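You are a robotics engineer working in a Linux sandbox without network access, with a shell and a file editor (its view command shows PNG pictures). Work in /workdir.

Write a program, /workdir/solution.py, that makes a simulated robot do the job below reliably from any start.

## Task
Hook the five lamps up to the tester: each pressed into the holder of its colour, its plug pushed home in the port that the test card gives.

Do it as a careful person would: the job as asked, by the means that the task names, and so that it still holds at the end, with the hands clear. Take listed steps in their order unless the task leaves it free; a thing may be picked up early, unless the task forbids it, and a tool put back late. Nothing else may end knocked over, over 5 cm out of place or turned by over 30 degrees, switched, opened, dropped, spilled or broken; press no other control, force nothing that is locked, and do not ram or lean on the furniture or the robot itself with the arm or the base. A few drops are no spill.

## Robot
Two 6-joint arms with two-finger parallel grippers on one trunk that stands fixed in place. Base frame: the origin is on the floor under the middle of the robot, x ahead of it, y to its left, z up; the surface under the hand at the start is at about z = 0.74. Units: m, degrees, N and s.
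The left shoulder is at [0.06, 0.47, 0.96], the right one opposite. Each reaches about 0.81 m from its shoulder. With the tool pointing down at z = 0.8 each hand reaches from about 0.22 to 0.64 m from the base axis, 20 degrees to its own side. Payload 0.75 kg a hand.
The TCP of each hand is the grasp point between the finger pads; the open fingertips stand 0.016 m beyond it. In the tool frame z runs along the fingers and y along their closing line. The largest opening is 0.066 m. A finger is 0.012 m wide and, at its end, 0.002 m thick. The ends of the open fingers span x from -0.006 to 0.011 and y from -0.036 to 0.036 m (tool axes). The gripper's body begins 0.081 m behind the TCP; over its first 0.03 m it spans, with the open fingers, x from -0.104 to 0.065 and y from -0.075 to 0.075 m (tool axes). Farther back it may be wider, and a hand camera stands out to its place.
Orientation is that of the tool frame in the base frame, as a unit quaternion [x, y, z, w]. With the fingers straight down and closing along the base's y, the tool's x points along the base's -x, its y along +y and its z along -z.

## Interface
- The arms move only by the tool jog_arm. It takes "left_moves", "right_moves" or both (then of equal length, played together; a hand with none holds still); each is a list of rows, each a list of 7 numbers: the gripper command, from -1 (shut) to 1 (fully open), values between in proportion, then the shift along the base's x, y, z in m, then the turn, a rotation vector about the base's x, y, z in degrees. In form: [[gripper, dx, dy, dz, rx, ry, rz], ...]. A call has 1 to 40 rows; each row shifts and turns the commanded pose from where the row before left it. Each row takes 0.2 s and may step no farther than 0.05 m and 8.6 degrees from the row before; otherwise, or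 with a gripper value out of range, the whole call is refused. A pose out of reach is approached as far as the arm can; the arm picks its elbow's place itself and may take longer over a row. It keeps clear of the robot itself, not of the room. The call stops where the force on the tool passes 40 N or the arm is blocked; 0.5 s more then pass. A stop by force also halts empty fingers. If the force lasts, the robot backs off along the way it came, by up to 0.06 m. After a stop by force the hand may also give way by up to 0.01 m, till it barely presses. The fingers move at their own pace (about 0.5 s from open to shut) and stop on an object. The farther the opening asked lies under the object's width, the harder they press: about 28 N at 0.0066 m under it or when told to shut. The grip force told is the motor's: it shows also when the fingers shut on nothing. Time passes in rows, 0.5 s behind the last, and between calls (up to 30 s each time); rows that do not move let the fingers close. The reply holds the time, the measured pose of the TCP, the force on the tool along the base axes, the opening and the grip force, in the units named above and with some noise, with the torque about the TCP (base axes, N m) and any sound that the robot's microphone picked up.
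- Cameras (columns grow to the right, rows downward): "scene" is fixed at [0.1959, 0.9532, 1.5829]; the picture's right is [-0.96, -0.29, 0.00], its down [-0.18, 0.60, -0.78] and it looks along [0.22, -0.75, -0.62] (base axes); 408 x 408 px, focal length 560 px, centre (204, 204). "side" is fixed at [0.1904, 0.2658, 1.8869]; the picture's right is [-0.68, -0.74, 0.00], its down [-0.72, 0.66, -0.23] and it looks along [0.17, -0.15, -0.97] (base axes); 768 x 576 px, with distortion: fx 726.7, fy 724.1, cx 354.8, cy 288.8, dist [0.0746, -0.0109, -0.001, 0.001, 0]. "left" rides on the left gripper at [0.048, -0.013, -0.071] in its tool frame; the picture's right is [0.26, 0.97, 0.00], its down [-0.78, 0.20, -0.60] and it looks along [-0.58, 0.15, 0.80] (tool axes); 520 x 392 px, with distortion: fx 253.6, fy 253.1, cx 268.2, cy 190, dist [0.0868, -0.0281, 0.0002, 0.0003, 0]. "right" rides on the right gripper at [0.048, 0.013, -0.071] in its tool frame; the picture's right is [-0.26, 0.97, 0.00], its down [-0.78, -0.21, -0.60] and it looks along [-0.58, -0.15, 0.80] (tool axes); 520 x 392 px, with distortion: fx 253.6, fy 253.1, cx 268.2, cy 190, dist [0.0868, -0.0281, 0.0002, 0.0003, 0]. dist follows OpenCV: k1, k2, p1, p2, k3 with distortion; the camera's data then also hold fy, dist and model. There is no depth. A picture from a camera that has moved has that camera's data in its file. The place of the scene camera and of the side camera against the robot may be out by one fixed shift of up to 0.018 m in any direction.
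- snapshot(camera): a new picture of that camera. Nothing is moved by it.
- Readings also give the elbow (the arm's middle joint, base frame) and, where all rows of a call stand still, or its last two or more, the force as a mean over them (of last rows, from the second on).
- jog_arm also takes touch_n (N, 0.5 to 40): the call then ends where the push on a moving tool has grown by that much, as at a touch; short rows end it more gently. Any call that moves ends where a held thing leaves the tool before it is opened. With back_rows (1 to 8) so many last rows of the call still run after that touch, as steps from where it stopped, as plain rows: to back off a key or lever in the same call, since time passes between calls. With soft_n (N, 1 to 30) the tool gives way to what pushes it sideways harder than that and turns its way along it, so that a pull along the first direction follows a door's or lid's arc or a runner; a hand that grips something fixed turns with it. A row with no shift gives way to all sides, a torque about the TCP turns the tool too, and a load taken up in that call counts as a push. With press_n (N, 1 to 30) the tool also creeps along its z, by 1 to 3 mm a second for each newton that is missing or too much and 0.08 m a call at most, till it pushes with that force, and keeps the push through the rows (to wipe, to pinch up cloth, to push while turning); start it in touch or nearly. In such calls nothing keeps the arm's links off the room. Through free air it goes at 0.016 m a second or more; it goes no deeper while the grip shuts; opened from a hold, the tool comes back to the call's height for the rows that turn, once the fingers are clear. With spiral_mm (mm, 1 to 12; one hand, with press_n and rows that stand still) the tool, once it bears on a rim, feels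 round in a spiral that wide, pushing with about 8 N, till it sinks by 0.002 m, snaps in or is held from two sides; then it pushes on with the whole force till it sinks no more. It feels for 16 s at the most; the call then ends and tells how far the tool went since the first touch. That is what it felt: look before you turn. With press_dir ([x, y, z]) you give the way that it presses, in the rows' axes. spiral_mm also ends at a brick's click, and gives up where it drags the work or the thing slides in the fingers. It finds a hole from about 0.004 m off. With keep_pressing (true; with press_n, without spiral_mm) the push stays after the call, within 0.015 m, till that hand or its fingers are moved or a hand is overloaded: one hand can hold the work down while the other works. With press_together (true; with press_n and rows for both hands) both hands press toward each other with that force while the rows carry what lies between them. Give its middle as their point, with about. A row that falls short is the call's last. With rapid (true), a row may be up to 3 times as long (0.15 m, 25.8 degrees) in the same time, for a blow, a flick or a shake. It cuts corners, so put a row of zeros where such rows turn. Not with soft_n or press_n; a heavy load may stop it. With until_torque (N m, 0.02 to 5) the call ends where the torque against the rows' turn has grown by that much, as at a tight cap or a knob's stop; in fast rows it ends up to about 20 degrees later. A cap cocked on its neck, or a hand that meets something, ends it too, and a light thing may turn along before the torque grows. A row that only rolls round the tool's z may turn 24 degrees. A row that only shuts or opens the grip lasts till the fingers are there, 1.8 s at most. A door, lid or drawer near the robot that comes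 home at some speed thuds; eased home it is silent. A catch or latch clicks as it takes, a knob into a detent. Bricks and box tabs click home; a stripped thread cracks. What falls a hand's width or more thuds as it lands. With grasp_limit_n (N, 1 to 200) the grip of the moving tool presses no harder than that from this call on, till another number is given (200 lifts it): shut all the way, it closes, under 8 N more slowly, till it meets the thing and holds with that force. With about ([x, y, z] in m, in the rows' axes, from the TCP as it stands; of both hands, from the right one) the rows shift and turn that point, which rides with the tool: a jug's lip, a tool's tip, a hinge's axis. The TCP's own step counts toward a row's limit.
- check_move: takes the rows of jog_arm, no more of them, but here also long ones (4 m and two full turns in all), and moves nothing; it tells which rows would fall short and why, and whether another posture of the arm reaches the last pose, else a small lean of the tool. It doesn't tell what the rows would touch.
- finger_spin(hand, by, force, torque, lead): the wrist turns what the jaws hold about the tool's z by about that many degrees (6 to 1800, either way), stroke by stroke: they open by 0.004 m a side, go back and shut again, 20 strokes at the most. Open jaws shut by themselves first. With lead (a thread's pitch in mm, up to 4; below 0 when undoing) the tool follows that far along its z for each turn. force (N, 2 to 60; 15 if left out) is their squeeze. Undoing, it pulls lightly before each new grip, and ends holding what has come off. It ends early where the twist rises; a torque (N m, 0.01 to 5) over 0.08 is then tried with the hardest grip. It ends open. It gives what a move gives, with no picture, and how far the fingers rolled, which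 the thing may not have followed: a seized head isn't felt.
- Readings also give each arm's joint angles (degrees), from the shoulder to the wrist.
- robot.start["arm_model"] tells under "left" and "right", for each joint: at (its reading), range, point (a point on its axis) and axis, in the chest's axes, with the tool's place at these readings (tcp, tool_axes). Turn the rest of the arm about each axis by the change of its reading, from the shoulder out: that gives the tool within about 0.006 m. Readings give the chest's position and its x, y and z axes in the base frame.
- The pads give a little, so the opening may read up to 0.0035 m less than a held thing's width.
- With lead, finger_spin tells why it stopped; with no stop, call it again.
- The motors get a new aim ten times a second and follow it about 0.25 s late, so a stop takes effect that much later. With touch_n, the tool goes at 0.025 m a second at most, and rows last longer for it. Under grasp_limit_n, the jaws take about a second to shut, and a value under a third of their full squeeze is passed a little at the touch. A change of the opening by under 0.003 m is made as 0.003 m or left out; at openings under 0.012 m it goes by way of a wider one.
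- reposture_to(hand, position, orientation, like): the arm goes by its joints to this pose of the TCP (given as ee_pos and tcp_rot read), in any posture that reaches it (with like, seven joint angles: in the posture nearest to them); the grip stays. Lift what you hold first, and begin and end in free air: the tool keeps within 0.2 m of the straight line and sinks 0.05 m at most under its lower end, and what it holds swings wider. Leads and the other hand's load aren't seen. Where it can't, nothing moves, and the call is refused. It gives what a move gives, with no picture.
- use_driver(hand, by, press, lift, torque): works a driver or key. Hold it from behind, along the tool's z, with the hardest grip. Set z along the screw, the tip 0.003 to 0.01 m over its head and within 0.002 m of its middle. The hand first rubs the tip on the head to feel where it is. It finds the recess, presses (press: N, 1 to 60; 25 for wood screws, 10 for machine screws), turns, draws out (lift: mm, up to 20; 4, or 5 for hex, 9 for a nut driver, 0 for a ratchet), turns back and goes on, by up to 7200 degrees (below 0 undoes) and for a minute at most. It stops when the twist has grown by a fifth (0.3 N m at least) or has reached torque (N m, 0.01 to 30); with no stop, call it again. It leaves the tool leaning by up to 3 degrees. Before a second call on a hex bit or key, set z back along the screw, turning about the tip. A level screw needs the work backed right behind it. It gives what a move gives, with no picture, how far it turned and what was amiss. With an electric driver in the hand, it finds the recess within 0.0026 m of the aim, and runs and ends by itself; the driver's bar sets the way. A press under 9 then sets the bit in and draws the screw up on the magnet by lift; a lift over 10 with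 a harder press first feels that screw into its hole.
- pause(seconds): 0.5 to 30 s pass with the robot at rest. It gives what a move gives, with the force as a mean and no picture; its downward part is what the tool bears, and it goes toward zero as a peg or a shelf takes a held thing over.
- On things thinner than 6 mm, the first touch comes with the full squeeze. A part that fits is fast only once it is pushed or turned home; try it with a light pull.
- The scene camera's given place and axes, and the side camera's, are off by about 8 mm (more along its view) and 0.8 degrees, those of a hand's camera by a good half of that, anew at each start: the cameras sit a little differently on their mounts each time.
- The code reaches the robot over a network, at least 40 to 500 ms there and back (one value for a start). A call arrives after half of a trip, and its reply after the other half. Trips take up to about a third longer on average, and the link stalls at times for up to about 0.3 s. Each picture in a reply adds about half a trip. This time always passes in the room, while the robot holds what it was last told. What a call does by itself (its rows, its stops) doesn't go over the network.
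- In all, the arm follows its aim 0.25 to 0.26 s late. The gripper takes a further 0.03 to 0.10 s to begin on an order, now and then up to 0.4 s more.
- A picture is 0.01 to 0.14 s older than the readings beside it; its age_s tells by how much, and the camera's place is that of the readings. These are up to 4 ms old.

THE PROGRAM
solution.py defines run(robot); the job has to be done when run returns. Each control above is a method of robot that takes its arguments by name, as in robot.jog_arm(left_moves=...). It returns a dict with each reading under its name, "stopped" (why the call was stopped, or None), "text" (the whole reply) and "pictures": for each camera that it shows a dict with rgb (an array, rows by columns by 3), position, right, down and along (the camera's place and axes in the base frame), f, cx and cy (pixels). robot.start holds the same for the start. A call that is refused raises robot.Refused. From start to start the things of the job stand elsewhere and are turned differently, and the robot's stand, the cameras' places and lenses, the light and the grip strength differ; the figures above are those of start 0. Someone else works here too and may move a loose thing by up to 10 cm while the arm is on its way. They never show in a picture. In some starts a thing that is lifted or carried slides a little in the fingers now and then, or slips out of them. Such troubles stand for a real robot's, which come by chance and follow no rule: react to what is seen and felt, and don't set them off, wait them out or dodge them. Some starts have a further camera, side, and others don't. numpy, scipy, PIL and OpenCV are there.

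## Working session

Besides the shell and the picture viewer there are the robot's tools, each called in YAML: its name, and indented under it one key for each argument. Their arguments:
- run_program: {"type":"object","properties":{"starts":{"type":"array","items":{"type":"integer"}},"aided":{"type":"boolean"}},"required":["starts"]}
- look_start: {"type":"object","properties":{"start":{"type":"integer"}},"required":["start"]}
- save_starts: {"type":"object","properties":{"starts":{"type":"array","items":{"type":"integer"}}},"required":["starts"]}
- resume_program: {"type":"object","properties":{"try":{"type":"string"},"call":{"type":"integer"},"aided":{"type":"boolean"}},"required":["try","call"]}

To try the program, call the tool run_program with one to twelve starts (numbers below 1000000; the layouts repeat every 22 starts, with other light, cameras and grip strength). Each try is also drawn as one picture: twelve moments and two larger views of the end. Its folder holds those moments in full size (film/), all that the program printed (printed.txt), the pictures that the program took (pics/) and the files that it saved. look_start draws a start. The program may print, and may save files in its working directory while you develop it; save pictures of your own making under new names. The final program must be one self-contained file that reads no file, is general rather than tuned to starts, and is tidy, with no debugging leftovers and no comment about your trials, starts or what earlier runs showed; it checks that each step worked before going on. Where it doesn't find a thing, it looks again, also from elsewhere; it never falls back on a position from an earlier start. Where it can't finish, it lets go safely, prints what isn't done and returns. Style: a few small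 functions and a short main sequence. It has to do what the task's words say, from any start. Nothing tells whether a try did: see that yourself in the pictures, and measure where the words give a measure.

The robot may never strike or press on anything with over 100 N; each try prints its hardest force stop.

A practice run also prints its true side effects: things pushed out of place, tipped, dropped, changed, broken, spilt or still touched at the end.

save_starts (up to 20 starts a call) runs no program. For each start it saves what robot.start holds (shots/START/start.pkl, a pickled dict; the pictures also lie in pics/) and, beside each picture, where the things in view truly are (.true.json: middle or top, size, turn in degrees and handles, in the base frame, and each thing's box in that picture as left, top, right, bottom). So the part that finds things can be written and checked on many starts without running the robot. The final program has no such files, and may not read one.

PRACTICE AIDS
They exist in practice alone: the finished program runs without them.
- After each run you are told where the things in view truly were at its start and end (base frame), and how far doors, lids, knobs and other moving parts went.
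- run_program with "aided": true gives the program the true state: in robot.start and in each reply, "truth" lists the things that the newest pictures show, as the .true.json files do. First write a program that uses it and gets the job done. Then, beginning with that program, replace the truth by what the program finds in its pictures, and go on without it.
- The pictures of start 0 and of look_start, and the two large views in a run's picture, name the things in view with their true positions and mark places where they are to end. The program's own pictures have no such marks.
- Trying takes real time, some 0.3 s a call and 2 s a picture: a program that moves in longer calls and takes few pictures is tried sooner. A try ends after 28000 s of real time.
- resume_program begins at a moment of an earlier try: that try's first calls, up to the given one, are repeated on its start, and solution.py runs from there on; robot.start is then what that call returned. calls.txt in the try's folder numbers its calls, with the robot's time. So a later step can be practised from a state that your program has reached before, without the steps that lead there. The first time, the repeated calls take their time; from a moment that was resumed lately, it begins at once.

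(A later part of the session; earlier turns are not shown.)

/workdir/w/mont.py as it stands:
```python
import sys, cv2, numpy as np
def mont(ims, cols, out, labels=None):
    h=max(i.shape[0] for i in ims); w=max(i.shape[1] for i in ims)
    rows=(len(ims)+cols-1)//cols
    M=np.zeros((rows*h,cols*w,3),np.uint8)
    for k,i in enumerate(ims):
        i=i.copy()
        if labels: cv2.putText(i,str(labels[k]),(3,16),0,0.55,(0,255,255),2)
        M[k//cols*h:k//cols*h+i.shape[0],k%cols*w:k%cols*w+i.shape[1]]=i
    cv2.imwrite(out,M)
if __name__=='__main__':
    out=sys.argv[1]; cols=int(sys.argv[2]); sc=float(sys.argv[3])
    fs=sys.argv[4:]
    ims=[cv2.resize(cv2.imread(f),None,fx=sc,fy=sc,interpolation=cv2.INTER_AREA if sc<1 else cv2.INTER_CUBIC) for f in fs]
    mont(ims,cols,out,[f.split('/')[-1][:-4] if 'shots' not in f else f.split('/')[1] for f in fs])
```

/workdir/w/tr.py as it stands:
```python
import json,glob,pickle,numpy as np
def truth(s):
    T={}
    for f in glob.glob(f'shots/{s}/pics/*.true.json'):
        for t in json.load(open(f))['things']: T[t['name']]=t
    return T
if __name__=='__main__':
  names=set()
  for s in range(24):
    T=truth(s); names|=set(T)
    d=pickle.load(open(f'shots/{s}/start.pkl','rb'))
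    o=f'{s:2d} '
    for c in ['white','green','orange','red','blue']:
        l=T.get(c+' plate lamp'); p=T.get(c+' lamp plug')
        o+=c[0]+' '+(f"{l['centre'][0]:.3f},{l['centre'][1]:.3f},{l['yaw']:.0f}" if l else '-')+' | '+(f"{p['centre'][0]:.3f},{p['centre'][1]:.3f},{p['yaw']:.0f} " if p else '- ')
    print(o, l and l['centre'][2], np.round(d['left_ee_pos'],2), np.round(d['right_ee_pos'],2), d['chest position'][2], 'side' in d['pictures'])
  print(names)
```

View /workdir/w/m1.png

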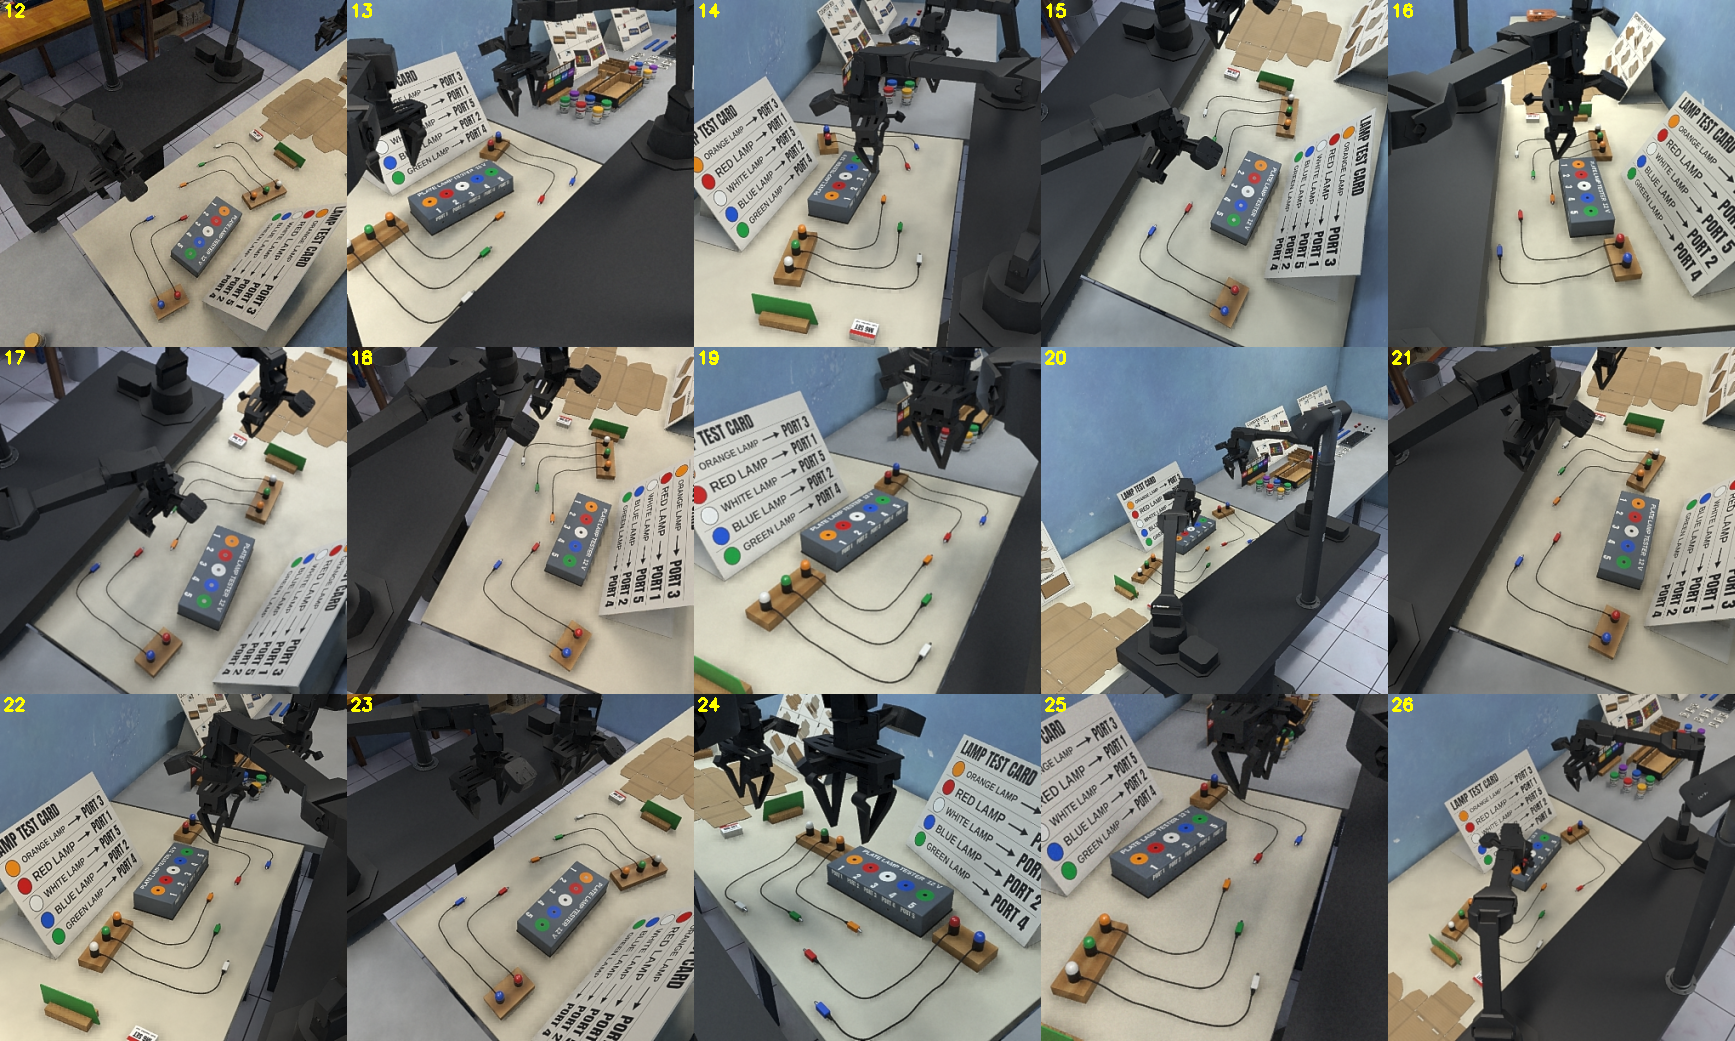

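View /workdir/w/m2.png

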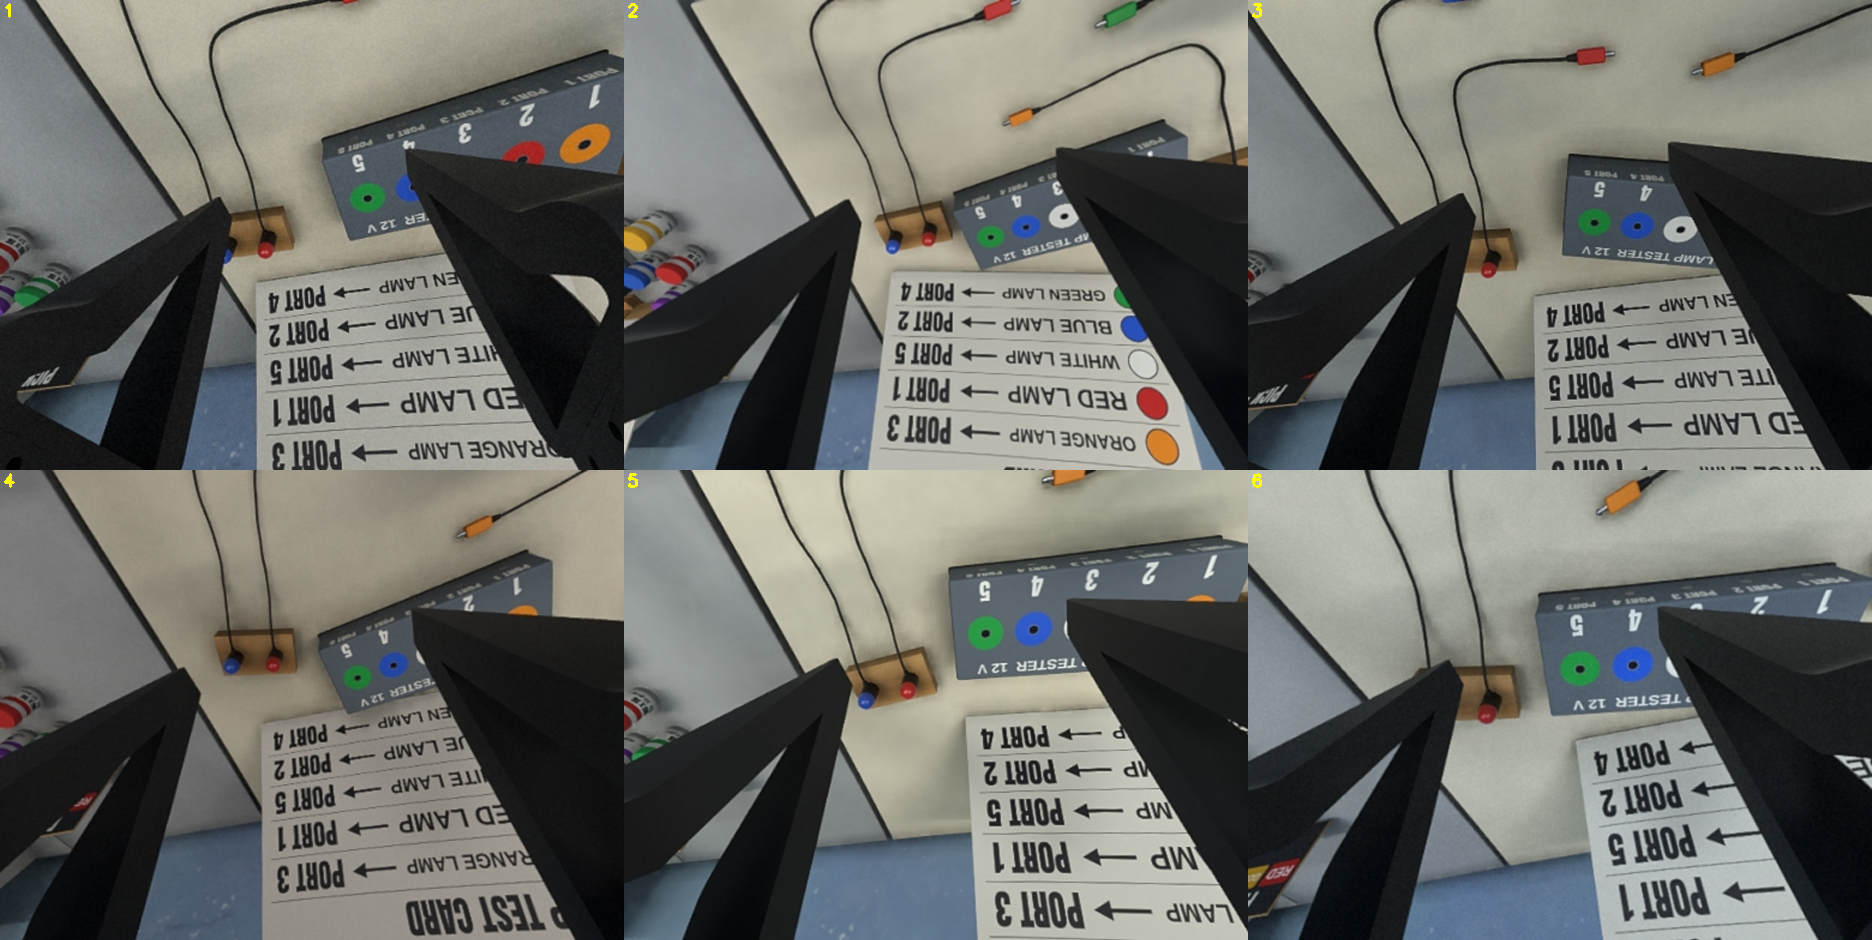

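```bash
cd /workdir; cat > w/t2.py <<'E'
import sys; sys.path.insert(0,'w')
from tr import *
from scipy.spatial.transform import Rotation as Ro
np.set_printoptions(precision=3,suppress=True,linewidth=200)
for s in range(40):
    T=truth(s)
    for n in ['lamp tester','lamp rack']:
        if n in T: print(s,T[n])
for s in range(40):
    d=pickle.load(open(f'shots/{s}/start.pkl','rb'))
    o=f'{s} '
    for h in ['left','right']:
        R=Ro.from_quat(d[h+'_tcp_rot']).as_matrix(); p=np.array(d[h+'_ee_pos']); c=d['pictures'][h]
        o+=f"{R.T@(c['position']-p)} {R.T@c['along']} {R.T@c['right']} f{c['f']} {c['rgb'].shape[:2]} {c.get('dist',[0])[0]} | "
    print(o, list(d['pictures']))
E
python3 w/t2.py
```

```text
1 {'name': 'lamp tester', 'centre': [0.496, -0.068, 0.768], 'size': [0.26, 0.11, 0.055], 'yaw': -86.0, 'tilt': 0, 'foot_top_z': [0.74, 0.795], 'box': [-9, 50, 165, 147]}
2 {'name': 'lamp rack', 'centre': [0.541, 0.098, 0.751], 'size': [0.16, 0.06, 0.022], 'yaw': -79.0, 'tilt': 0, 'foot_top_z': [0.74, 0.762], 'box': [176, 191, 292, 240]}
3 {'name': 'lamp tester', 'centre': [0.521, -0.002, 0.768], 'size': [0.26, 0.11, 0.055], 'yaw': -107.0, 'tilt': 0, 'foot_top_z': [0.74, 0.795], 'box': [-9, 79, 97, 142]}
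4 {'name': 'lamp tester', 'centre': [0.491, -0.154, 0.768], 'size': [0.26, 0.11, 0.055], 'yaw': -82.0, 'tilt': 0, 'foot_top_z': [0.74, 0.795], 'box': [-9, 82, 208, 198]}
5 {'name': 'lamp tester', 'centre': [0.427, -0.018, 0.768], 'size': [0.26, 0.11, 0.055], 'yaw': -96.0, 'tilt': 0, 'foot_top_z': [0.74, 0.795], 'box': [-5, 26, 238, 186]}
6 {'name': 'lamp tester', 'centre': [0.507, -0.058, 0.768], 'size': [0.26, 0.11, 0.055], 'yaw': -102.0, 'tilt': 0, 'foot_top_z': [0.74, 0.795], 'box': [-9, 47, 225, 214]}
7 {'name': 'lamp rack', 'centre': [0.46, 0.304, 0.751], 'size': [0.16, 0.06, 0.022], 'yaw': -79.0, 'tilt': 0, 'foot_top_z': [0.74, 0.762], 'box': [152, 65, 265, 116]}
8 {'name': 'lamp rack', 'centre': [0.504, -0.333, 0.751], 'size': [0.105, 0.06, 0.022], 'yaw': -92.0, 'tilt': 0, 'foot_top_z': [0.74, 0.762]}
9 {'name': 'lamp tester', 'centre': [0.533, -0.059, 0.768], 'size': [0.26, 0.11, 0.055], 'yaw': -105.0, 'tilt': 0, 'foot_top_z': [0.74, 0.795], 'box': [-8, 105, 191, 250]}
10 {'name': 'lamp rack', 'centre': [0.544, 0.071, 0.751], 'size': [0.16, 0.06, 0.022], 'yaw': -91.0, 'tilt': 0, 'foot_top_z': [0.74, 0.762], 'box': [179, 173, 292, 236]}
11 {'name': 'lamp rack', 'centre': [0.51, 0.177, 0.751], 'size': [0.16, 0.06, 0.022], 'yaw': -94.0, 'tilt': 0, 'foot_top_z': [0.74, 0.762], 'box': [199, 117, 337, 196]}
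13 {'name': 'lamp rack', 'centre': [0.509, 0.218, 0.751], 'size': [0.16, 0.06, 0.022], 'yaw': -92.0, 'tilt': 0, 'foot_top_z': [0.74, 0.762], 'box': [193, 123, 310, 193]}
14 {'name': 'lamp rack', 'centre': [0.535, 0.353, 0.751], 'size': [0.16, 0.06, 0.022], 'yaw': -86.0, 'tilt': 0, 'foot_top_z': [0.74, 0.762], 'box': [195, 156, 304, 214]}
15 {'name': 'lamp tester', 'centre': [0.501, 0.01, 0.768], 'size': [0.26, 0.11, 0.055], 'yaw': -95.0, 'tilt': 0, 'foot_top_z': [0.74, 0.795], 'box': [-1, 60, 204, 187]}
16 {'name': 'lamp rack', 'centre': [0.509, 0.272, 0.751], 'size': [0.16, 0.06, 0.022], 'yaw': -92.0, 'tilt': 0, 'foot_top_z': [0.74, 0.762], 'box': [185, 90, 304, 166]}
17 {'name': 'lamp tester', 'centre': [0.487, 0.051, 0.768], 'size': [0.26, 0.11, 0.055], 'yaw': -81.0, 'tilt': 0, 'foot_top_z': [0.74, 0.795], 'box': [-9, -19, 121, 114]}
18 {'name': 'lamp rack', 'centre': [0.519, 0.298, 0.751], 'size': [0.16, 0.06, 0.022], 'yaw': -75.0, 'tilt': 0, 'foot_top_z': [0.74, 0.762], 'box': [264, 167, 351, 209]}
19 {'name': 'lamp tester', 'centre': [0.504, -0.041, 0.768], 'size': [0.26, 0.11, 0.055], 'yaw': -102.0, 'tilt': 0, 'foot_top_z': [0.74, 0.795], 'box': [103, 127, 232, 225]}
20 {'name': 'lamp rack', 'centre': [0.478, 0.171, 0.751], 'size': [0.16, 0.06, 0.022], 'yaw': -75.0, 'tilt': 0, 'foot_top_z': [0.74, 0.762], 'box': [267, 160, 384, 205]}
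21 {'name': 'lamp rack', 'centre': [0.5, 0.273, 0.751], 'size': [0.16, 0.06, 0.022], 'yaw': -104.0, 'tilt': 0, 'foot_top_z': [0.74, 0.762], 'box': [215, 120, 318, 195]}
22 {'name': 'lamp tester', 'centre': [0.533, 0.048, 0.768], 'size': [0.26, 0.11, 0.055], 'yaw': -90.0, 'tilt': 0, 'foot_top_z': [0.74, 0.795], 'box': [-9, 77, 204, 195]}
23 {'name': 'lamp tester', 'centre': [0.496, -0.068, 0.768], 'size': [0.26, 0.11, 0.055], 'yaw': -86.0, 'tilt': 0, 'foot_top_z': [0.74, 0.795], 'box': [-9, 81, 214, 216]}
24 {'name': 'lamp rack', 'centre': [0.542, 0.097, 0.751], 'size': [0.16, 0.06, 0.022], 'yaw': -79.0, 'tilt': 0, 'foot_top_z': [0.74, 0.762], 'box': [211, 191, 324, 240]}
25 {'name': 'lamp tester', 'centre': [0.521, -0.002, 0.768], 'size': [0.26, 0.11, 0.055], 'yaw': -107.0, 'tilt': 0, 'foot_top_z': [0.74, 0.795], 'box': [-5, 81, 203, 227]}
26 {'name': 'lamp rack', 'centre': [0.501, 0.193, 0.751], 'size': [0.16, 0.06, 0.022], 'yaw': -80.0, 'tilt': 0, 'foot_top_z': [0.74, 0.762], 'box': [245, 171, 335, 223]}
27 {'name': 'lamp tester', 'centre': [0.427, -0.018, 0.768], 'size': [0.26, 0.11, 0.055], 'yaw': -96.0, 'tilt': 0, 'foot_top_z': [0.74, 0.795], 'box': [-9, -19, 198, 112]}
28 {'name': 'lamp tester', 'centre': [0.507, -0.058, 0.768], 'size': [0.26, 0.11, 0.055], 'yaw': -102.0, 'tilt': 0, 'foot_top_z': [0.74, 0.795], 'box': [46, 98, 233, 230]}
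29 {'name': 'lamp tester', 'centre': [0.5, 0.035, 0.768], 'size': [0.26, 0.11, 0.055], 'yaw': -90.0, 'tilt': 0, 'foot_top_z': [0.74, 0.795], 'box': [-9, 54, 151, 103]}
30 {'name': 'lamp rack', 'centre': [0.523, 0.147, 0.751], 'size': [0.16, 0.06, 0.022], 'yaw': -98.0, 'tilt': 0, 'foot_top_z': [0.74, 0.762], 'box': [175, 131, 308, 214]}
31 {'name': 'lamp tester', 'centre': [0.533, -0.059, 0.768], 'size': [0.26, 0.11, 0.055], 'yaw': -105.0, 'tilt': 0, 'foot_top_z': [0.74, 0.795], 'box': [-9, 52, 168, 214]}
32 {'name': 'lamp tester', 'centre': [0.49, -0.167, 0.768], 'size': [0.26, 0.11, 0.055], 'yaw': -96.0, 'tilt': 0, 'foot_top_z': [0.74, 0.795], 'box': [-9, 51, 181, 149]}
33 {'name': 'lamp tester', 'centre': [0.471, -0.095, 0.768], 'size': [0.26, 0.11, 0.055], 'yaw': -82.0, 'tilt': 0, 'foot_top_z': [0.74, 0.795], 'box': [-9, 59, 216, 188]}
34 {'name': 'lamp rack', 'centre': [0.593, 0.116, 0.751], 'size': [0.16, 0.06, 0.022], 'yaw': -106.0, 'tilt': 0, 'foot_top_z': [0.74, 0.762], 'box': [207, 183, 309, 237]}
35 {'name': 'lamp tester', 'centre': [0.447, -0.022, 0.768], 'size': [0.26, 0.11, 0.055], 'yaw': -102.0, 'tilt': 0, 'foot_top_z': [0.74, 0.795], 'box': [-9, -19, 244, 177]}
36 {'name': 'lamp rack', 'centre': [0.535, 0.352, 0.751], 'size': [0.16, 0.06, 0.022], 'yaw': -86.0, 'tilt': 0, 'foot_top_z': [0.74, 0.762], 'box': [182, 119, 301, 186]}
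37 {'name': 'lamp tester', 'centre': [0.501, 0.01, 0.768], 'size': [0.26, 0.11, 0.055], 'yaw': -95.0, 'tilt': 0, 'foot_top_z': [0.74, 0.795], 'box': [41, 93, 234, 214]}
38 {'name': 'lamp tester', 'centre': [0.418, 0.016, 0.768], 'size': [0.26, 0.11, 0.055], 'yaw': -88.0, 'tilt': 0, 'foot_top_z': [0.74, 0.795], 'box': [-9, -13, 191, 132]}
39 {'name': 'lamp rack', 'centre': [0.469, 0.354, 0.751], 'size': [0.16, 0.06, 0.022], 'yaw': -82.0, 'tilt': 0, 'foot_top_z': [0.74, 0.762], 'box': [248, 66, 383, 134]}
0 [ 0.048 -0.013 -0.07 ] [-0.578  0.152  0.802] [ 0.254  0.967 -0.001] f253.6 (392, 520) 0.0868 | [ 0.049  0.012 -0.071] [-0.577 -0.153  0.802] [-0.257  0.966 -0.001] f253.6 (392, 520) 0.0868 |  ['scene', 'right', 'left', 'side']
1 [ 0.048 -0.013 -0.07 ] [-0.579  0.153  0.801] [0.258 0.966 0.001] f253.6 (392, 520) 0.0868 | [ 0.049  0.012 -0.071] [-0.578 -0.152  0.802] [-0.255  0.967 -0.001] f253.6 (392, 520) 0.0868 |  ['scene', 'right', 'left', 'side']
2 [ 0.047 -0.013 -0.07 ] [-0.576  0.152  0.803] [0.256 0.967 0.001] f253.6 (392, 520) 0.0868 | [ 0.048  0.012 -0.071] [-0.576 -0.153  0.803] [-0.256  0.967  0.   ] f253.6 (392, 520) 0.0868 |  ['scene', 'right', 'left', 'side']
3 [ 0.048 -0.013 -0.07 ] [-0.577  0.154  0.802] [0.257 0.966 0.   ] f253.6 (392, 520) 0.0868 | [ 0.049  0.012 -0.071] [-0.576 -0.152  0.803] [-0.256  0.967 -0.001] f253.6 (392, 520) 0.0868 |  ['scene', 'right', 'left', 'side']
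4 [ 0.047 -0.013 -0.07 ] [-0.577  0.154  0.802] [ 0.256  0.967 -0.001] f253.6 (392, 520) 0.0868 | [ 0.049  0.012 -0.071] [-0.577 -0.154  0.802] [-0.256  0.967  0.001] f253.6 (392, 520) 0.0868 |  ['scene', 'right', 'left', 'side']
5 [ 0.048 -0.013 -0.07 ] [-0.577  0.152  0.803] [0.257 0.967 0.001] f253.6 (392, 520) 0.0868 | [ 0.049  0.012 -0.071] [-0.577 -0.155  0.802] [-0.256  0.966  0.002] f253.6 (392, 520) 0.0868 |  ['scene', 'right', 'left', 'side']
6 [ 0.048 -0.013 -0.07 ] [-0.579  0.153  0.801] [ 0.255  0.967 -0.001] f253.6 (392, 520) 0.0868 | [ 0.049  0.012 -0.071] [-0.578 -0.154  0.801] [-0.258  0.966 -0.   ] f253.6 (392, 520) 0.0868 |  ['scene', 'right', 'left', 'side']
7 [ 0.048 -0.013 -0.07 ] [-0.577  0.151  0.803] [0.255 0.967 0.002] f253.6 (392, 520) 0.0868 | [ 0.049  0.012 -0.071] [-0.578 -0.155  0.801] [-0.257  0.966  0.002] f253.6 (392, 520) 0.0868 |  ['scene', 'right', 'left', 'side']
8 [ 0.048 -0.013 -0.07 ] [-0.575  0.154  0.804] [0.258 0.966 0.   ] f253.6 (392, 520) 0.0868 | [ 0.049  0.012 -0.071] [-0.577 -0.152  0.802] [-0.254  0.967  0.001] f253.6 (392, 520) 0.0868 |  ['scene', 'right', 'left', 'side']
9 [ 0.047 -0.012 -0.07 ] [-0.578  0.153  0.801] [0.256 0.967 0.   ] f253.6 (392, 520) 0.0868 | [ 0.049  0.012 -0.071] [-0.577 -0.153  0.802] [-0.256  0.967  0.   ] f253.6 (392, 520) 0.0868 |  ['scene', 'right', 'left', 'side']
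10 [ 0.047 -0.013 -0.07 ] [-0.576  0.153  0.803] [0.257 0.966 0.   ] f253.6 (392, 520) 0.0868 | [ 0.049  0.012 -0.071] [-0.578 -0.151  0.802] [-0.255  0.967 -0.001] f253.6 (392, 520) 0.0868 |  ['scene', 'right', 'left', 'side']
11 [ 0.047 -0.013 -0.07 ] [-0.578  0.153  0.802] [0.257 0.966 0.001] f253.6 (392, 520) 0.0868 | [ 0.049  0.012 -0.071] [-0.577 -0.152  0.803] [-0.255  0.967 -0.001] f253.6 (392, 520) 0.0868 |  ['scene', 'right', 'left', 'side']
12 [ 0.048 -0.013 -0.07 ] [-0.575  0.153  0.803] [ 0.255  0.967 -0.002] f253.6 (392, 520) 0.0868 | [ 0.048  0.012 -0.071] [-0.578 -0.153  0.802] [-0.256  0.967 -0.   ] f253.6 (392, 520) 0.0868 |  ['scene', 'right', 'left', 'side']
13 [ 0.048 -0.013 -0.07 ] [-0.577  0.151  0.802] [0.257 0.967 0.003] f253.6 (392, 520) 0.0868 | [ 0.049  0.012 -0.071] [-0.576 -0.153  0.803] [-0.255  0.967  0.001] f253.6 (392, 520) 0.0868 |  ['scene', 'right', 'left', 'side']
14 [ 0.048 -0.013 -0.07 ] [-0.577  0.152  0.802] [0.256 0.967 0.   ] f253.6 (392, 520) 0.0868 | [ 0.049  0.012 -0.071] [-0.576 -0.152  0.803] [-0.255  0.967 -0.   ] f253.6 (392, 520) 0.0868 |  ['scene', 'right', 'left', 'side']
15 [ 0.048 -0.013 -0.07 ] [-0.578  0.152  0.802] [ 0.255  0.967 -0.   ] f253.6 (392, 520) 0.0868 | [ 0.049  0.012 -0.071] [-0.577 -0.152  0.803] [-0.257  0.966 -0.002] f253.6 (392, 520) 0.0868 |  ['scene', 'right', 'left', 'side']
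16 [ 0.048 -0.013 -0.07 ] [-0.576  0.151  0.804] [0.255 0.967 0.001] f253.6 (392, 520) 0.0868 | [ 0.049  0.012 -0.071] [-0.575 -0.153  0.804] [-0.258  0.966 -0.   ] f253.6 (392, 520) 0.0868 |  ['scene', 'right', 'left', 'side']
17 [ 0.048 -0.013 -0.07 ] [-0.578  0.153  0.802] [0.257 0.966 0.002] f253.6 (392, 520) 0.0868 | [ 0.048  0.012 -0.071] [-0.578 -0.153  0.802] [-0.256  0.967  0.001] f253.6 (392, 520) 0.0868 |  ['scene', 'right', 'left', 'side']
18 [ 0.048 -0.013 -0.07 ] [-0.575  0.153  0.803] [ 0.256  0.967 -0.   ] f253.6 (392, 520) 0.0868 | [ 0.049  0.012 -0.071] [-0.576 -0.153  0.803] [-0.256  0.967  0.001] f253.6 (392, 520) 0.0868 |  ['scene', 'right', 'left', 'side']
19 [ 0.048 -0.013 -0.07 ] [-0.577  0.155  0.802] [ 0.257  0.966 -0.001] f253.6 (392, 520) 0.0868 | [ 0.049  0.012 -0.071] [-0.577 -0.152  0.802] [-0.257  0.966 -0.002] f253.6 (392, 520) 0.0868 |  ['scene', 'right', 'left', 'side']
20 [ 0.048 -0.013 -0.07 ] [-0.577  0.152  0.802] [0.257 0.966 0.002] f253.6 (392, 520) 0.0868 | [ 0.049  0.012 -0.071] [-0.578 -0.155  0.801] [-0.256  0.967  0.002] f253.6 (392, 520) 0.0868 |  ['scene', 'right', 'left', 'side']
21 [ 0.048 -0.013 -0.07 ] [-0.577  0.152  0.802] [0.256 0.967 0.002] f253.6 (392, 520) 0.0868 | [ 0.049  0.012 -0.071] [-0.576 -0.155  0.802] [-0.257  0.967  0.002] f253.6 (392, 520) 0.0868 |  ['scene', 'right', 'left', 'side']
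22 [ 0.048 -0.013 -0.07 ] [-0.577  0.152  0.803] [0.255 0.967 0.   ] f253.6 (392, 520) 0.0868 | [ 0.049  0.012 -0.071] [-0.575 -0.153  0.804] [-0.258  0.966 -0.001] f253.6 (392, 520) 0.0868 |  ['scene', 'right', 'left', 'side']
23 [ 0.048 -0.013 -0.07 ] [-0.578  0.154  0.802] [0.257 0.966 0.   ] f253.6 (392, 520) 0.0868 | [ 0.049  0.012 -0.071] [-0.578 -0.153  0.802] [-0.257  0.967 -0.001] f253.6 (392, 520) 0.0868 |  ['scene', 'right', 'left', 'side']
24 [ 0.048 -0.013 -0.07 ] [-0.576  0.154  0.803] [ 0.257  0.966 -0.001] f253.6 (392, 520) 0.0868 | [ 0.049  0.012 -0.071] [-0.578 -0.152  0.802] [-0.255  0.967 -0.001] f253.6 (392, 520) 0.0868 |  ['scene', 'right', 'left', 'side']
25 [ 0.048 -0.013 -0.07 ] [-0.576  0.152  0.803] [0.256 0.967 0.   ] f253.6 (392, 520) 0.0868 | [ 0.049  0.012 -0.071] [-0.575 -0.153  0.804] [-0.257  0.967  0.   ] f253.6 (392, 520) 0.0868 |  ['scene', 'right', 'left', 'side']
26 [ 0.048 -0.013 -0.07 ] [-0.576  0.152  0.803] [0.256 0.967 0.   ] f253.6 (392, 520) 0.0868 | [ 0.049  0.012 -0.071] [-0.576 -0.153  0.803] [-0.255  0.967  0.002] f253.6 (392, 520) 0.0868 |  ['scene', 'right', 'left', 'side']
27 [ 0.048 -0.013 -0.07 ] [-0.577  0.154  0.802] [ 0.255  0.967 -0.003] f253.6 (392, 520) 0.0868 | [ 0.049  0.012 -0.071] [-0.577 -0.152  0.803] [-0.257  0.966 -0.002] f253.6 (392, 520) 0.0868 |  ['scene', 'right', 'left', 'side']
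28 [ 0.048 -0.013 -0.07 ] [-0.578  0.153  0.802] [ 0.256  0.967 -0.   ] f253.6 (392, 520) 0.0868 | [ 0.048  0.012 -0.071] [-0.578 -0.153  0.801] [-0.257  0.966 -0.001] f253.6 (392, 520) 0.0868 |  ['scene', 'right', 'left', 'side']
29 [ 0.047 -0.013 -0.07 ] [-0.577  0.155  0.802] [ 0.257  0.966 -0.002] f253.6 (392, 520) 0.0868 | [ 0.049  0.012 -0.071] [-0.577 -0.152  0.803] [-0.256  0.966 -0.001] f253.6 (392, 520) 0.0868 |  ['scene', 'right', 'left', 'side']
30 [ 0.048 -0.013 -0.07 ] [-0.577  0.153  0.802] [0.257 0.966 0.001] f253.6 (392, 520) 0.0868 | [ 0.05   0.012 -0.07 ] [-0.577 -0.153  0.802] [-0.256  0.967 -0.   ] f253.6 (392, 520) 0.0868 |  ['scene', 'right', 'left', 'side']
31 [ 0.048 -0.013 -0.07 ] [-0.577  0.153  0.802] [ 0.256  0.967 -0.   ] f253.6 (392, 520) 0.0868 | [ 0.049  0.012 -0.071] [-0.576 -0.153  0.803] [-0.257  0.967 -0.   ] f253.6 (392, 520) 0.0868 |  ['scene', 'right', 'left', 'side']
32 [ 0.048 -0.013 -0.07 ] [-0.576  0.153  0.803] [ 0.256  0.967 -0.   ] f253.6 (392, 520) 0.0868 | [ 0.049  0.012 -0.071] [-0.576 -0.152  0.803] [-0.256  0.967 -0.001] f253.6 (392, 520) 0.0868 |  ['scene', 'right', 'left', 'side']
33 [ 0.048 -0.013 -0.07 ] [-0.577  0.151  0.802] [0.256 0.967 0.002] f253.6 (392, 520) 0.0868 | [ 0.049  0.012 -0.071] [-0.576 -0.153  0.803] [-0.257  0.967  0.   ] f253.6 (392, 520) 0.0868 |  ['scene', 'right', 'left', 'side']
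34 [ 0.048 -0.013 -0.07 ] [-0.576  0.152  0.803] [ 0.255  0.967 -0.   ] f253.6 (392, 520) 0.0868 | [ 0.049  0.012 -0.071] [-0.577 -0.154  0.802] [-0.257  0.967  0.001] f253.6 (392, 520) 0.0868 |  ['scene', 'right', 'left', 'side']
35 [ 0.048 -0.013 -0.07 ] [-0.579  0.153  0.801] [0.257 0.966 0.001] f253.6 (392, 520) 0.0868 | [ 0.049  0.012 -0.071] [-0.579 -0.152  0.801] [-0.254  0.967 -0.   ] f253.6 (392, 520) 0.0868 |  ['scene', 'right', 'left', 'side']
36 [ 0.048 -0.013 -0.07 ] [-0.577  0.155  0.802] [ 0.258  0.966 -0.002] f253.6 (392, 520) 0.0868 | [ 0.049  0.012 -0.071] [-0.577 -0.152  0.802] [-0.254  0.967 -0.   ] f253.6 (392, 520) 0.0868 |  ['scene', 'right', 'left', 'side']
37 [ 0.048 -0.013 -0.07 ] [-0.576  0.151  0.803] [0.256 0.967 0.002] f253.6 (392, 520) 0.0868 | [ 0.048  0.012 -0.071] [-0.576 -0.155  0.803] [-0.258  0.966  0.002] f253.6 (392, 520) 0.0868 |  ['scene', 'right', 'left', 'side']
38 [ 0.048 -0.013 -0.07 ] [-0.577  0.155  0.802] [ 0.256  0.967 -0.002] f253.6 (392, 520) 0.0868 | [ 0.049  0.012 -0.071] [-0.577 -0.152  0.802] [-0.256  0.967 -0.001] f253.6 (392, 520) 0.0868 |  ['scene', 'right', 'left', 'side']
39 [ 0.048 -0.013 -0.07 ] [-0.577  0.154  0.802] [ 0.256  0.967 -0.001] f253.6 (392, 520) 0.0868 | [ 0.049  0.012 -0.071] [-0.576 -0.154  0.803] [-0.256  0.967  0.001] f253.6 (392, 520) 0.0868 |  ['scene', 'right', 'left', 'side']
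```

```bash
cd /workdir; cat > solution.py <<'E'
import numpy as np, pickle, os, time
from scipy.spatial.transform import Rotation as Ro
np.set_printoptions(precision=4,suppress=True,linewidth=200)
def tool(yaw,tilt):
    return Ro.from_euler('ZY',[yaw,180-tilt],degrees=True)
def run(robot):
    print(os.getcwd(), os.listdir('.'), os.path.exists('/workdir/w/tr.py'))
    st={'r':robot.start}
    log=[]
    print([t['name'] for t in robot.start['truth']] if isinstance(robot.start['truth'],list) else robot.start['truth'])
    def move(h,p,R,g=1):
        r=st['r']; p0=np.array(r[h+'_ee_pos']); R0=Ro.from_quat(r[h+'_tcp_rot'])
        d=np.array(p)-p0; w=np.degrees((R*R0.inv()).as_rotvec())
        n=int(max(np.linalg.norm(d)/0.03,np.linalg.norm(w)/7))+1
        r=robot.jog_arm(**{h+'_moves':[[g,*(d/n),*(w/n)]]*n}); st['r']=r
        print('want',p,'got',r[h+'_ee_pos'],np.degrees((Ro.from_quat(r[h+'_tcp_rot'])*R.inv()).as_rotvec()),r['stopped'],r['time'],list(r['pictures']))
        log.append(r)
        return r
    def snap(c):
        r=robot.snapshot(camera=c); log.append(r); return r
    r=move('right',[0.36,-0.03,0.86],tool(0,20)); print(r['text']); print(r.keys())
    r=snap('right'); print(r['text']); print(r.keys())
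    move('right',[0.42,-0.02,0.80],tool(0,25)); snap('right')
    move('right',[0.45,-0.02,0.785],tool(0,25)); snap('right')
    move('right',[0.45,-0.02,0.785],tool(0,25),-0.64); snap('right')
    move('right',[0.45,-0.02,0.785],tool(0,25),-1); snap('right')
    move('right',[0.45,-0.02,0.86],tool(0,25)); snap('right')
    move('right',[0.53,-0.02,0.83],tool(40,30)); snap('right')
    move('right',[0.55,-0.19,0.86],tool(0,30));
    move('right',[0.58,-0.19,0.80],tool(0,40)); snap('right')
    move('right',[0.55,-0.19,0.86],tool(0,30));
    move('right',[0.376,-0.042,0.85],tool(82,20));
    move('right',[0.376,-0.042,0.775],tool(82,20)); snap('right')
    move('right',[0.376,-0.042,0.85],tool(82,20));
    print(robot.check_move(right_moves=[[1,0.3,0.1,0,0,0,0]]))
    pickle.dump(log,open('log.pkl','wb'))
E
```

```text
(no output)
```

run_program:
  starts: [0]
  aided: true

```text
start 0: the program ran to its end; ended at 20 s after 23 calls; force stops 0; side effects: none; picture: runs/003_start0/film.png
truly, at the start (base frame, m): orange lamp lead middle [0.454, 0.211, 0.747]; orange plate lamp middle [0.583, 0.267, 0.774], turned -88.0 degrees; orange lamp plug middle [0.42, 0.06, 0.746], turned -89.0 degrees; red lamp lead middle [0.446, -0.164, 0.747]; red plate lamp middle [0.598, -0.192, 0.774], turned -91.0 degrees; red lamp plug middle [0.376, -0.042, 0.746], turned -98.0 degrees; white lamp lead middle [0.413, 0.363, 0.747]; white plate lamp middle [0.578, 0.377, 0.774], turned -88.0 degrees; white lamp plug middle [0.302, 0.276, 0.746], turned 64.0 degrees; blue lamp lead middle [0.431, -0.236, 0.747]; blue plate lamp middle [0.597, -0.247, 0.774], turned -91.0 degrees; blue lamp plug middle [0.319, -0.151, 0.746], turned 122.0 degrees; green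 lamp lead middle [0.429, 0.291, 0.747]; green plate lamp middle [0.58, 0.322, 0.774], turned -88.0 degrees; green lamp plug middle [0.361, 0.168, 0.746], turned -80.0 degrees; brown kit mailer front wall middle [0.322, 0.84, 0.741], turned to 0.0 degrees (shut 90.0, open 0.0)
truly, at the end (base frame, m): orange lamp lead middle [0.454, 0.211, 0.747]; orange plate lamp middle [0.583, 0.267, 0.774], turned -88.0 degrees; orange lamp plug middle [0.42, 0.06, 0.746], turned -89.0 degrees; red lamp lead middle [0.446, -0.164, 0.747]; red plate lamp middle [0.598, -0.192, 0.774], turned -91.0 degrees; red lamp plug middle [0.376, -0.042, 0.746], turned -98.0 degrees; white lamp lead middle [0.413, 0.363, 0.747]; white plate lamp middle [0.578, 0.377, 0.774], turned -88.0 degrees; white lamp plug middle [0.302, 0.276, 0.746], turned 64.0 degrees; blue lamp lead middle [0.431, -0.236, 0.747]; blue plate lamp middle [0.597, -0.247, 0.774], turned -91.0 degrees; blue lamp plug middle [0.319, -0.151, 0.746], turned 122.0 degrees; green lamp lead middle [0.429, 0.291, 0.747]; green plate lamp middle [0.58, 0.322, 0.774], turned -88.0 degrees; green lamp plug middle [0.361, 0.168, 0.746], turned -80.0 degrees; lamp tester middle [0.533, 0.048, 0.768], turned -90.0 degrees
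truly, parts that move: brown kit mailer front wall turns from 90 (shut) to 0 (open) degrees: 0 at the start, 0 to 0 on the way, 0 at the end
[0.454, 0.211, 0.747], 'corners': [[0.42, 0.081, 0.746], [0.42, 0.081, 0.746], [0.568, 0.267, 0.77], [0.462, 0.262, 0.742]], 'top_z': 0.771}, {'name': 'orange plate lamp', 'centre': [0.583, 0.267, 0.774], 'size': [0.021, 0.021, 0.052], 'yaw': -88.0, 'tilt': 0, 'foot_top_z': [0.748, 0.8]}, {'name': 'orange lamp plug', 'centre': [0.42, 0.06, 0.746], 'size': [0.012, 0.012, 0.046], 'yaw': -89.0, 'tilt': 90, 'foot_top_z': [0.74, 0.752]}, {'name': 'red lamp lead', 'centre': [0.446, -0.164, 0.747], 'corners': [[0.376, -0.162, 0.742], [0.583, -0.191, 0.77], [0.583, -0.191, 0.77], [0.375, -0.063, 0.746]], 'top_z': 0.771}, {'name': 'red plate lamp', 'centre': [0.598, -0.192, 0.774], 'size': [0.021, 0.021, 0.052], 'yaw': -91.0, 'tilt': 0, 'foot_top_z': [0.748, 0.8]}, {'name': 'red lamp plug', 'centre': [0.376, -0.042, 0.746], 'size': [0.012, 0.012, 0.046], 'yaw': -98.0, 'tilt': 90, 'foot_top_z': [0.74, 0.752]}, {'name': 'white lamp lead', 'centre': [0.413, 0.363, 0.747], 'corners': [[0.307, 0.345, 0.742], [0.301, 0.296, 0.746], [0.563, 0.376, 0.77], [0.563, 0.376, 0.77]], 'top_z': 0.771}, {'name': 'white plate lamp', 'centre': [0.578, 0.377, 0.774], 'size': [0.021, 0.021, 0.052], 'yaw': -88.0, 'tilt': 0, 'foot_top_z': [0.748, 0.8]}, {'name': 'white lamp plug', 'centre': [0.302, 0.276, 0.746], 'size': [0.012, 0.012, 0.046], 'yaw': 64.0, 'tilt': 90, 'foot_top_z': [0.74, 0.752]}, {'name': 'blue lamp lead', 'centre': [0.431, -0.236, 0.747], 'corners': [[0.326, -0.223, 0.742], [0.582, -0.246, 0.77], [0.582, -0.246, 0.77], [0.318, -0.171, 0.746]], 'top_z': 0.771}, {'name': 'blue plate lamp', 'centre': [0.597, -0.247, 0.774], 'size': [0.021, 0.021,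 0.052], 'yaw': -91.0, 'tilt': 0, 'foot_top_z': [0.748, 0.8]}, {'name': 'blue lamp plug', 'centre': [0.319, -0.151, 0.746], 'size': [0.012, 0.012, 0.046], 'yaw': 122.0, 'tilt': 90, 'foot_top_z': [0.74, 0.752]}, {'name': 'green lamp lead', 'centre': [0.429, 0.291, 0.747], 'corners': [[0.358, 0.28, 0.742], [0.36, 0.188, 0.746], [0.565, 0.321, 0.77], [0.565, 0.321, 0.77]], 'top_z': 0.771}, {'name': 'green plate lamp', 'centre': [0.58, 0.322, 0.774], 'size': [0.021, 0.021, 0.052], 'yaw': -88.0, 'tilt': 0, 'foot_top_z': [0.748, 0.8]}, {'name': 'green lamp plug', 'centre': [0.361, 0.168, 0.746], 'size': [0.012, 0.012, 0.046], 'yaw': -80.0, 'tilt': 90, 'foot_top_z': [0.74, 0.752]}, {'name': 'lamp tester', 'centre': [0.533, 0.048, 0.768], 'size': [0.26, 0.11, 0.055], 'yaw': -90.0, 'tilt': 0, 'foot_top_z': [0.74, 0.795]}], 'pictures': {}}
```

```bash
cd /workdir; ls runs/003_start0 runs/003_start0/pics; cut -c1-400 runs/003_start0/printed.txt | head -90; cat runs/003_start0/calls.txt | cut -c1-150|head -8; python3 w/mont.py w/m2.png 3 1.25 runs/003_start0/pics/*right.png
```

```text
runs/003_start0:
calls.txt
film
film.png
log.pkl
pics
printed.txt
solution.py

runs/003_start0/pics:
000_left.json
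000_left.png
000_right.json
000_right.png
000_scene.json
000_scene.png
000_side.json
000_side.png
002_right.json
002_right.png
004_right.json
004_right.png
006_right.json
006_right.png
009_right.json
009_right.png
011_right.json
011_right.png
013_right.json
013_right.png
015_right.json
015_right.png
019_right.json
019_right.png
024_right.json
024_right.png
/workdir/runs/003_start0 ['.link', 'solution.py', 'printed.txt', 'pics'] True
['orange lamp lead', 'orange plate lamp', 'orange lamp plug', 'red lamp lead', 'red plate lamp', 'red lamp plug', 'white lamp lead', 'white plate lamp', 'white lamp plug', 'blue lamp lead', 'blue plate lamp', 'blue lamp plug', 'green lamp lead', 'green plate lamp', 'green lamp plug', 'brown kit mailer front wall']
want [0.36, -0.03, 0.86] got [0.3613, -0.0311, 0.8638] [ 0.5043 -0.1487  0.4379] None 1.8 []
time: 1.8
left_ee_pos: [0.2678, 0.7664, 1.0081]
left_tcp_rot: [-0.002, 1.0, -0.012, -0.008]
left_ft_force: [0.8, 0.5, 0.1]
left_torque: [0.17, -0.01, 0.07]
left_opening: 0.066
left_grasp_force: 0.1
left_joint angles: [-55.0, 2.4, 0.0, 97.1, 0.0, 82.2, -54.8]
left_elbow: [0.1009, 0.529, 1.257]
right_ee_pos: [0.3613, -0.0311, 0.8638]
right_tcp_rot: [-0.003, 0.985, 0.005, 0.175]
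right_ft_force: [1.7, 1.2, 3.2]
right_torque: [-0.04, 0.13, 0.03]
right_opening: 0.066
right_grasp_force: 0.0
right_joint angles: [62.0, 34.8, 0.0, 78.9, -20.7, 57.8, 71.4]
right_elbow: [0.1638, -0.276, 1.1719]
right joints allow a turn about the tool's z of: [100.0, -240.0]
chest position: [-0.0, 0.0001, 0.96]
chest axes: [[1.0, 0.0, 0.0], [0.0, 1.0, 0.0], [0.0, 0.0, 1.0]]
dict_keys(['stopped', 'text', 'time', 'left_ee_pos', 'left_tcp_rot', 'left_ft_force', 'left_torque', 'left_opening', 'left_grasp_force', 'left_joint angles', 'left_elbow', 'right_ee_pos', 'right_tcp_rot', 'right_ft_force', 'right_torque', 'right_opening', 'right_grasp_force', 'right_joint angles', 'right_elbow', "right joints allow a turn about the tool's z of", 'chest position', 'chest axes', 'tr
taken
dict_keys(['stopped', 'text', 'taken', 'truth', 'pictures'])
want [0.42, -0.02, 0.8] got [0.4131, -0.0228, 0.7967] [-0.7705  0.4023  0.2987] None 3.2 []
want [0.45, -0.02, 0.785] got [0.452, -0.0203, 0.7852] [ 0.2111 -0.07   -0.4228] None 4.5 []
want [0.45, -0.02, 0.785] got [0.4524, -0.0203, 0.7843] [ 0.0496 -0.07   -0.2238] None 5.5 []
want [0.45, -0.02, 0.785] got [0.452, -0.0203, 0.782] [ 0.2237 -0.1819  0.0496] None 6.5 []
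want [0.45, -0.02, 0.86] got [0.4491, -0.0232, 0.8445] [-1.4787  0.7624 -0.2105] None 7.9 []
want [0.53, -0.02, 0.83] got [0.5264, -0.0163, 0.8458] [1.5427 1.5394 0.4162] None 9.9 []
want [0.55, -0.19, 0.86] got [0.5507, -0.1852, 0.8531] [-0.9825  0.0929  0.5673] None 11.9 []
want [0.58, -0.19, 0.8] got [0.5799, -0.1889, 0.8142] [ 0.7635 -0.9646 -0.0879] None 13.1 []
want [0.55, -0.19, 0.86] got [0.5477, -0.1943, 0.8416] [-1.2557  0.6762  0.257 ] None 14.3 []
want [0.376, -0.042, 0.85] got [0.3807, -0.0446, 0.8649] [ 0.9219  2.1844 -0.9986] None 17.3 []
want [0.376, -0.042, 0.775] got [0.3776, -0.0403, 0.7803] [ 0.4127 -0.1147  0.077 ] None 18.7 []
want [0.376, -0.042, 0.85] got [0.3726, -0.0466, 0.8308] [-1.3558  0.7664  0.4623] None 20.1 []
{'stopped': None, 'text': 'right hand would fall short: row 1 (row 1: joint 2 at its end (1 is at the shoulder); short by 0.173 m and 0.0 degrees; no clear posture reaches the last pose from here)', 'right hand would fall short': 'row 1 (row 1: joint 2 at its end (1 is at the shoulder); short by 0.173 m and 0.0 degrees; no clear posture reaches the last pose from here)', 'truth': [{'name': 'orange
1 1.8 s jog_arm
2 1.9 s snapshot
3 3.2 s jog_arm
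4 3.3 s snapshot
5 4.5 s jog_arm
6 4.6 s snapshot
7 5.5 s jog_arm
8 5.6 s snapshot
```

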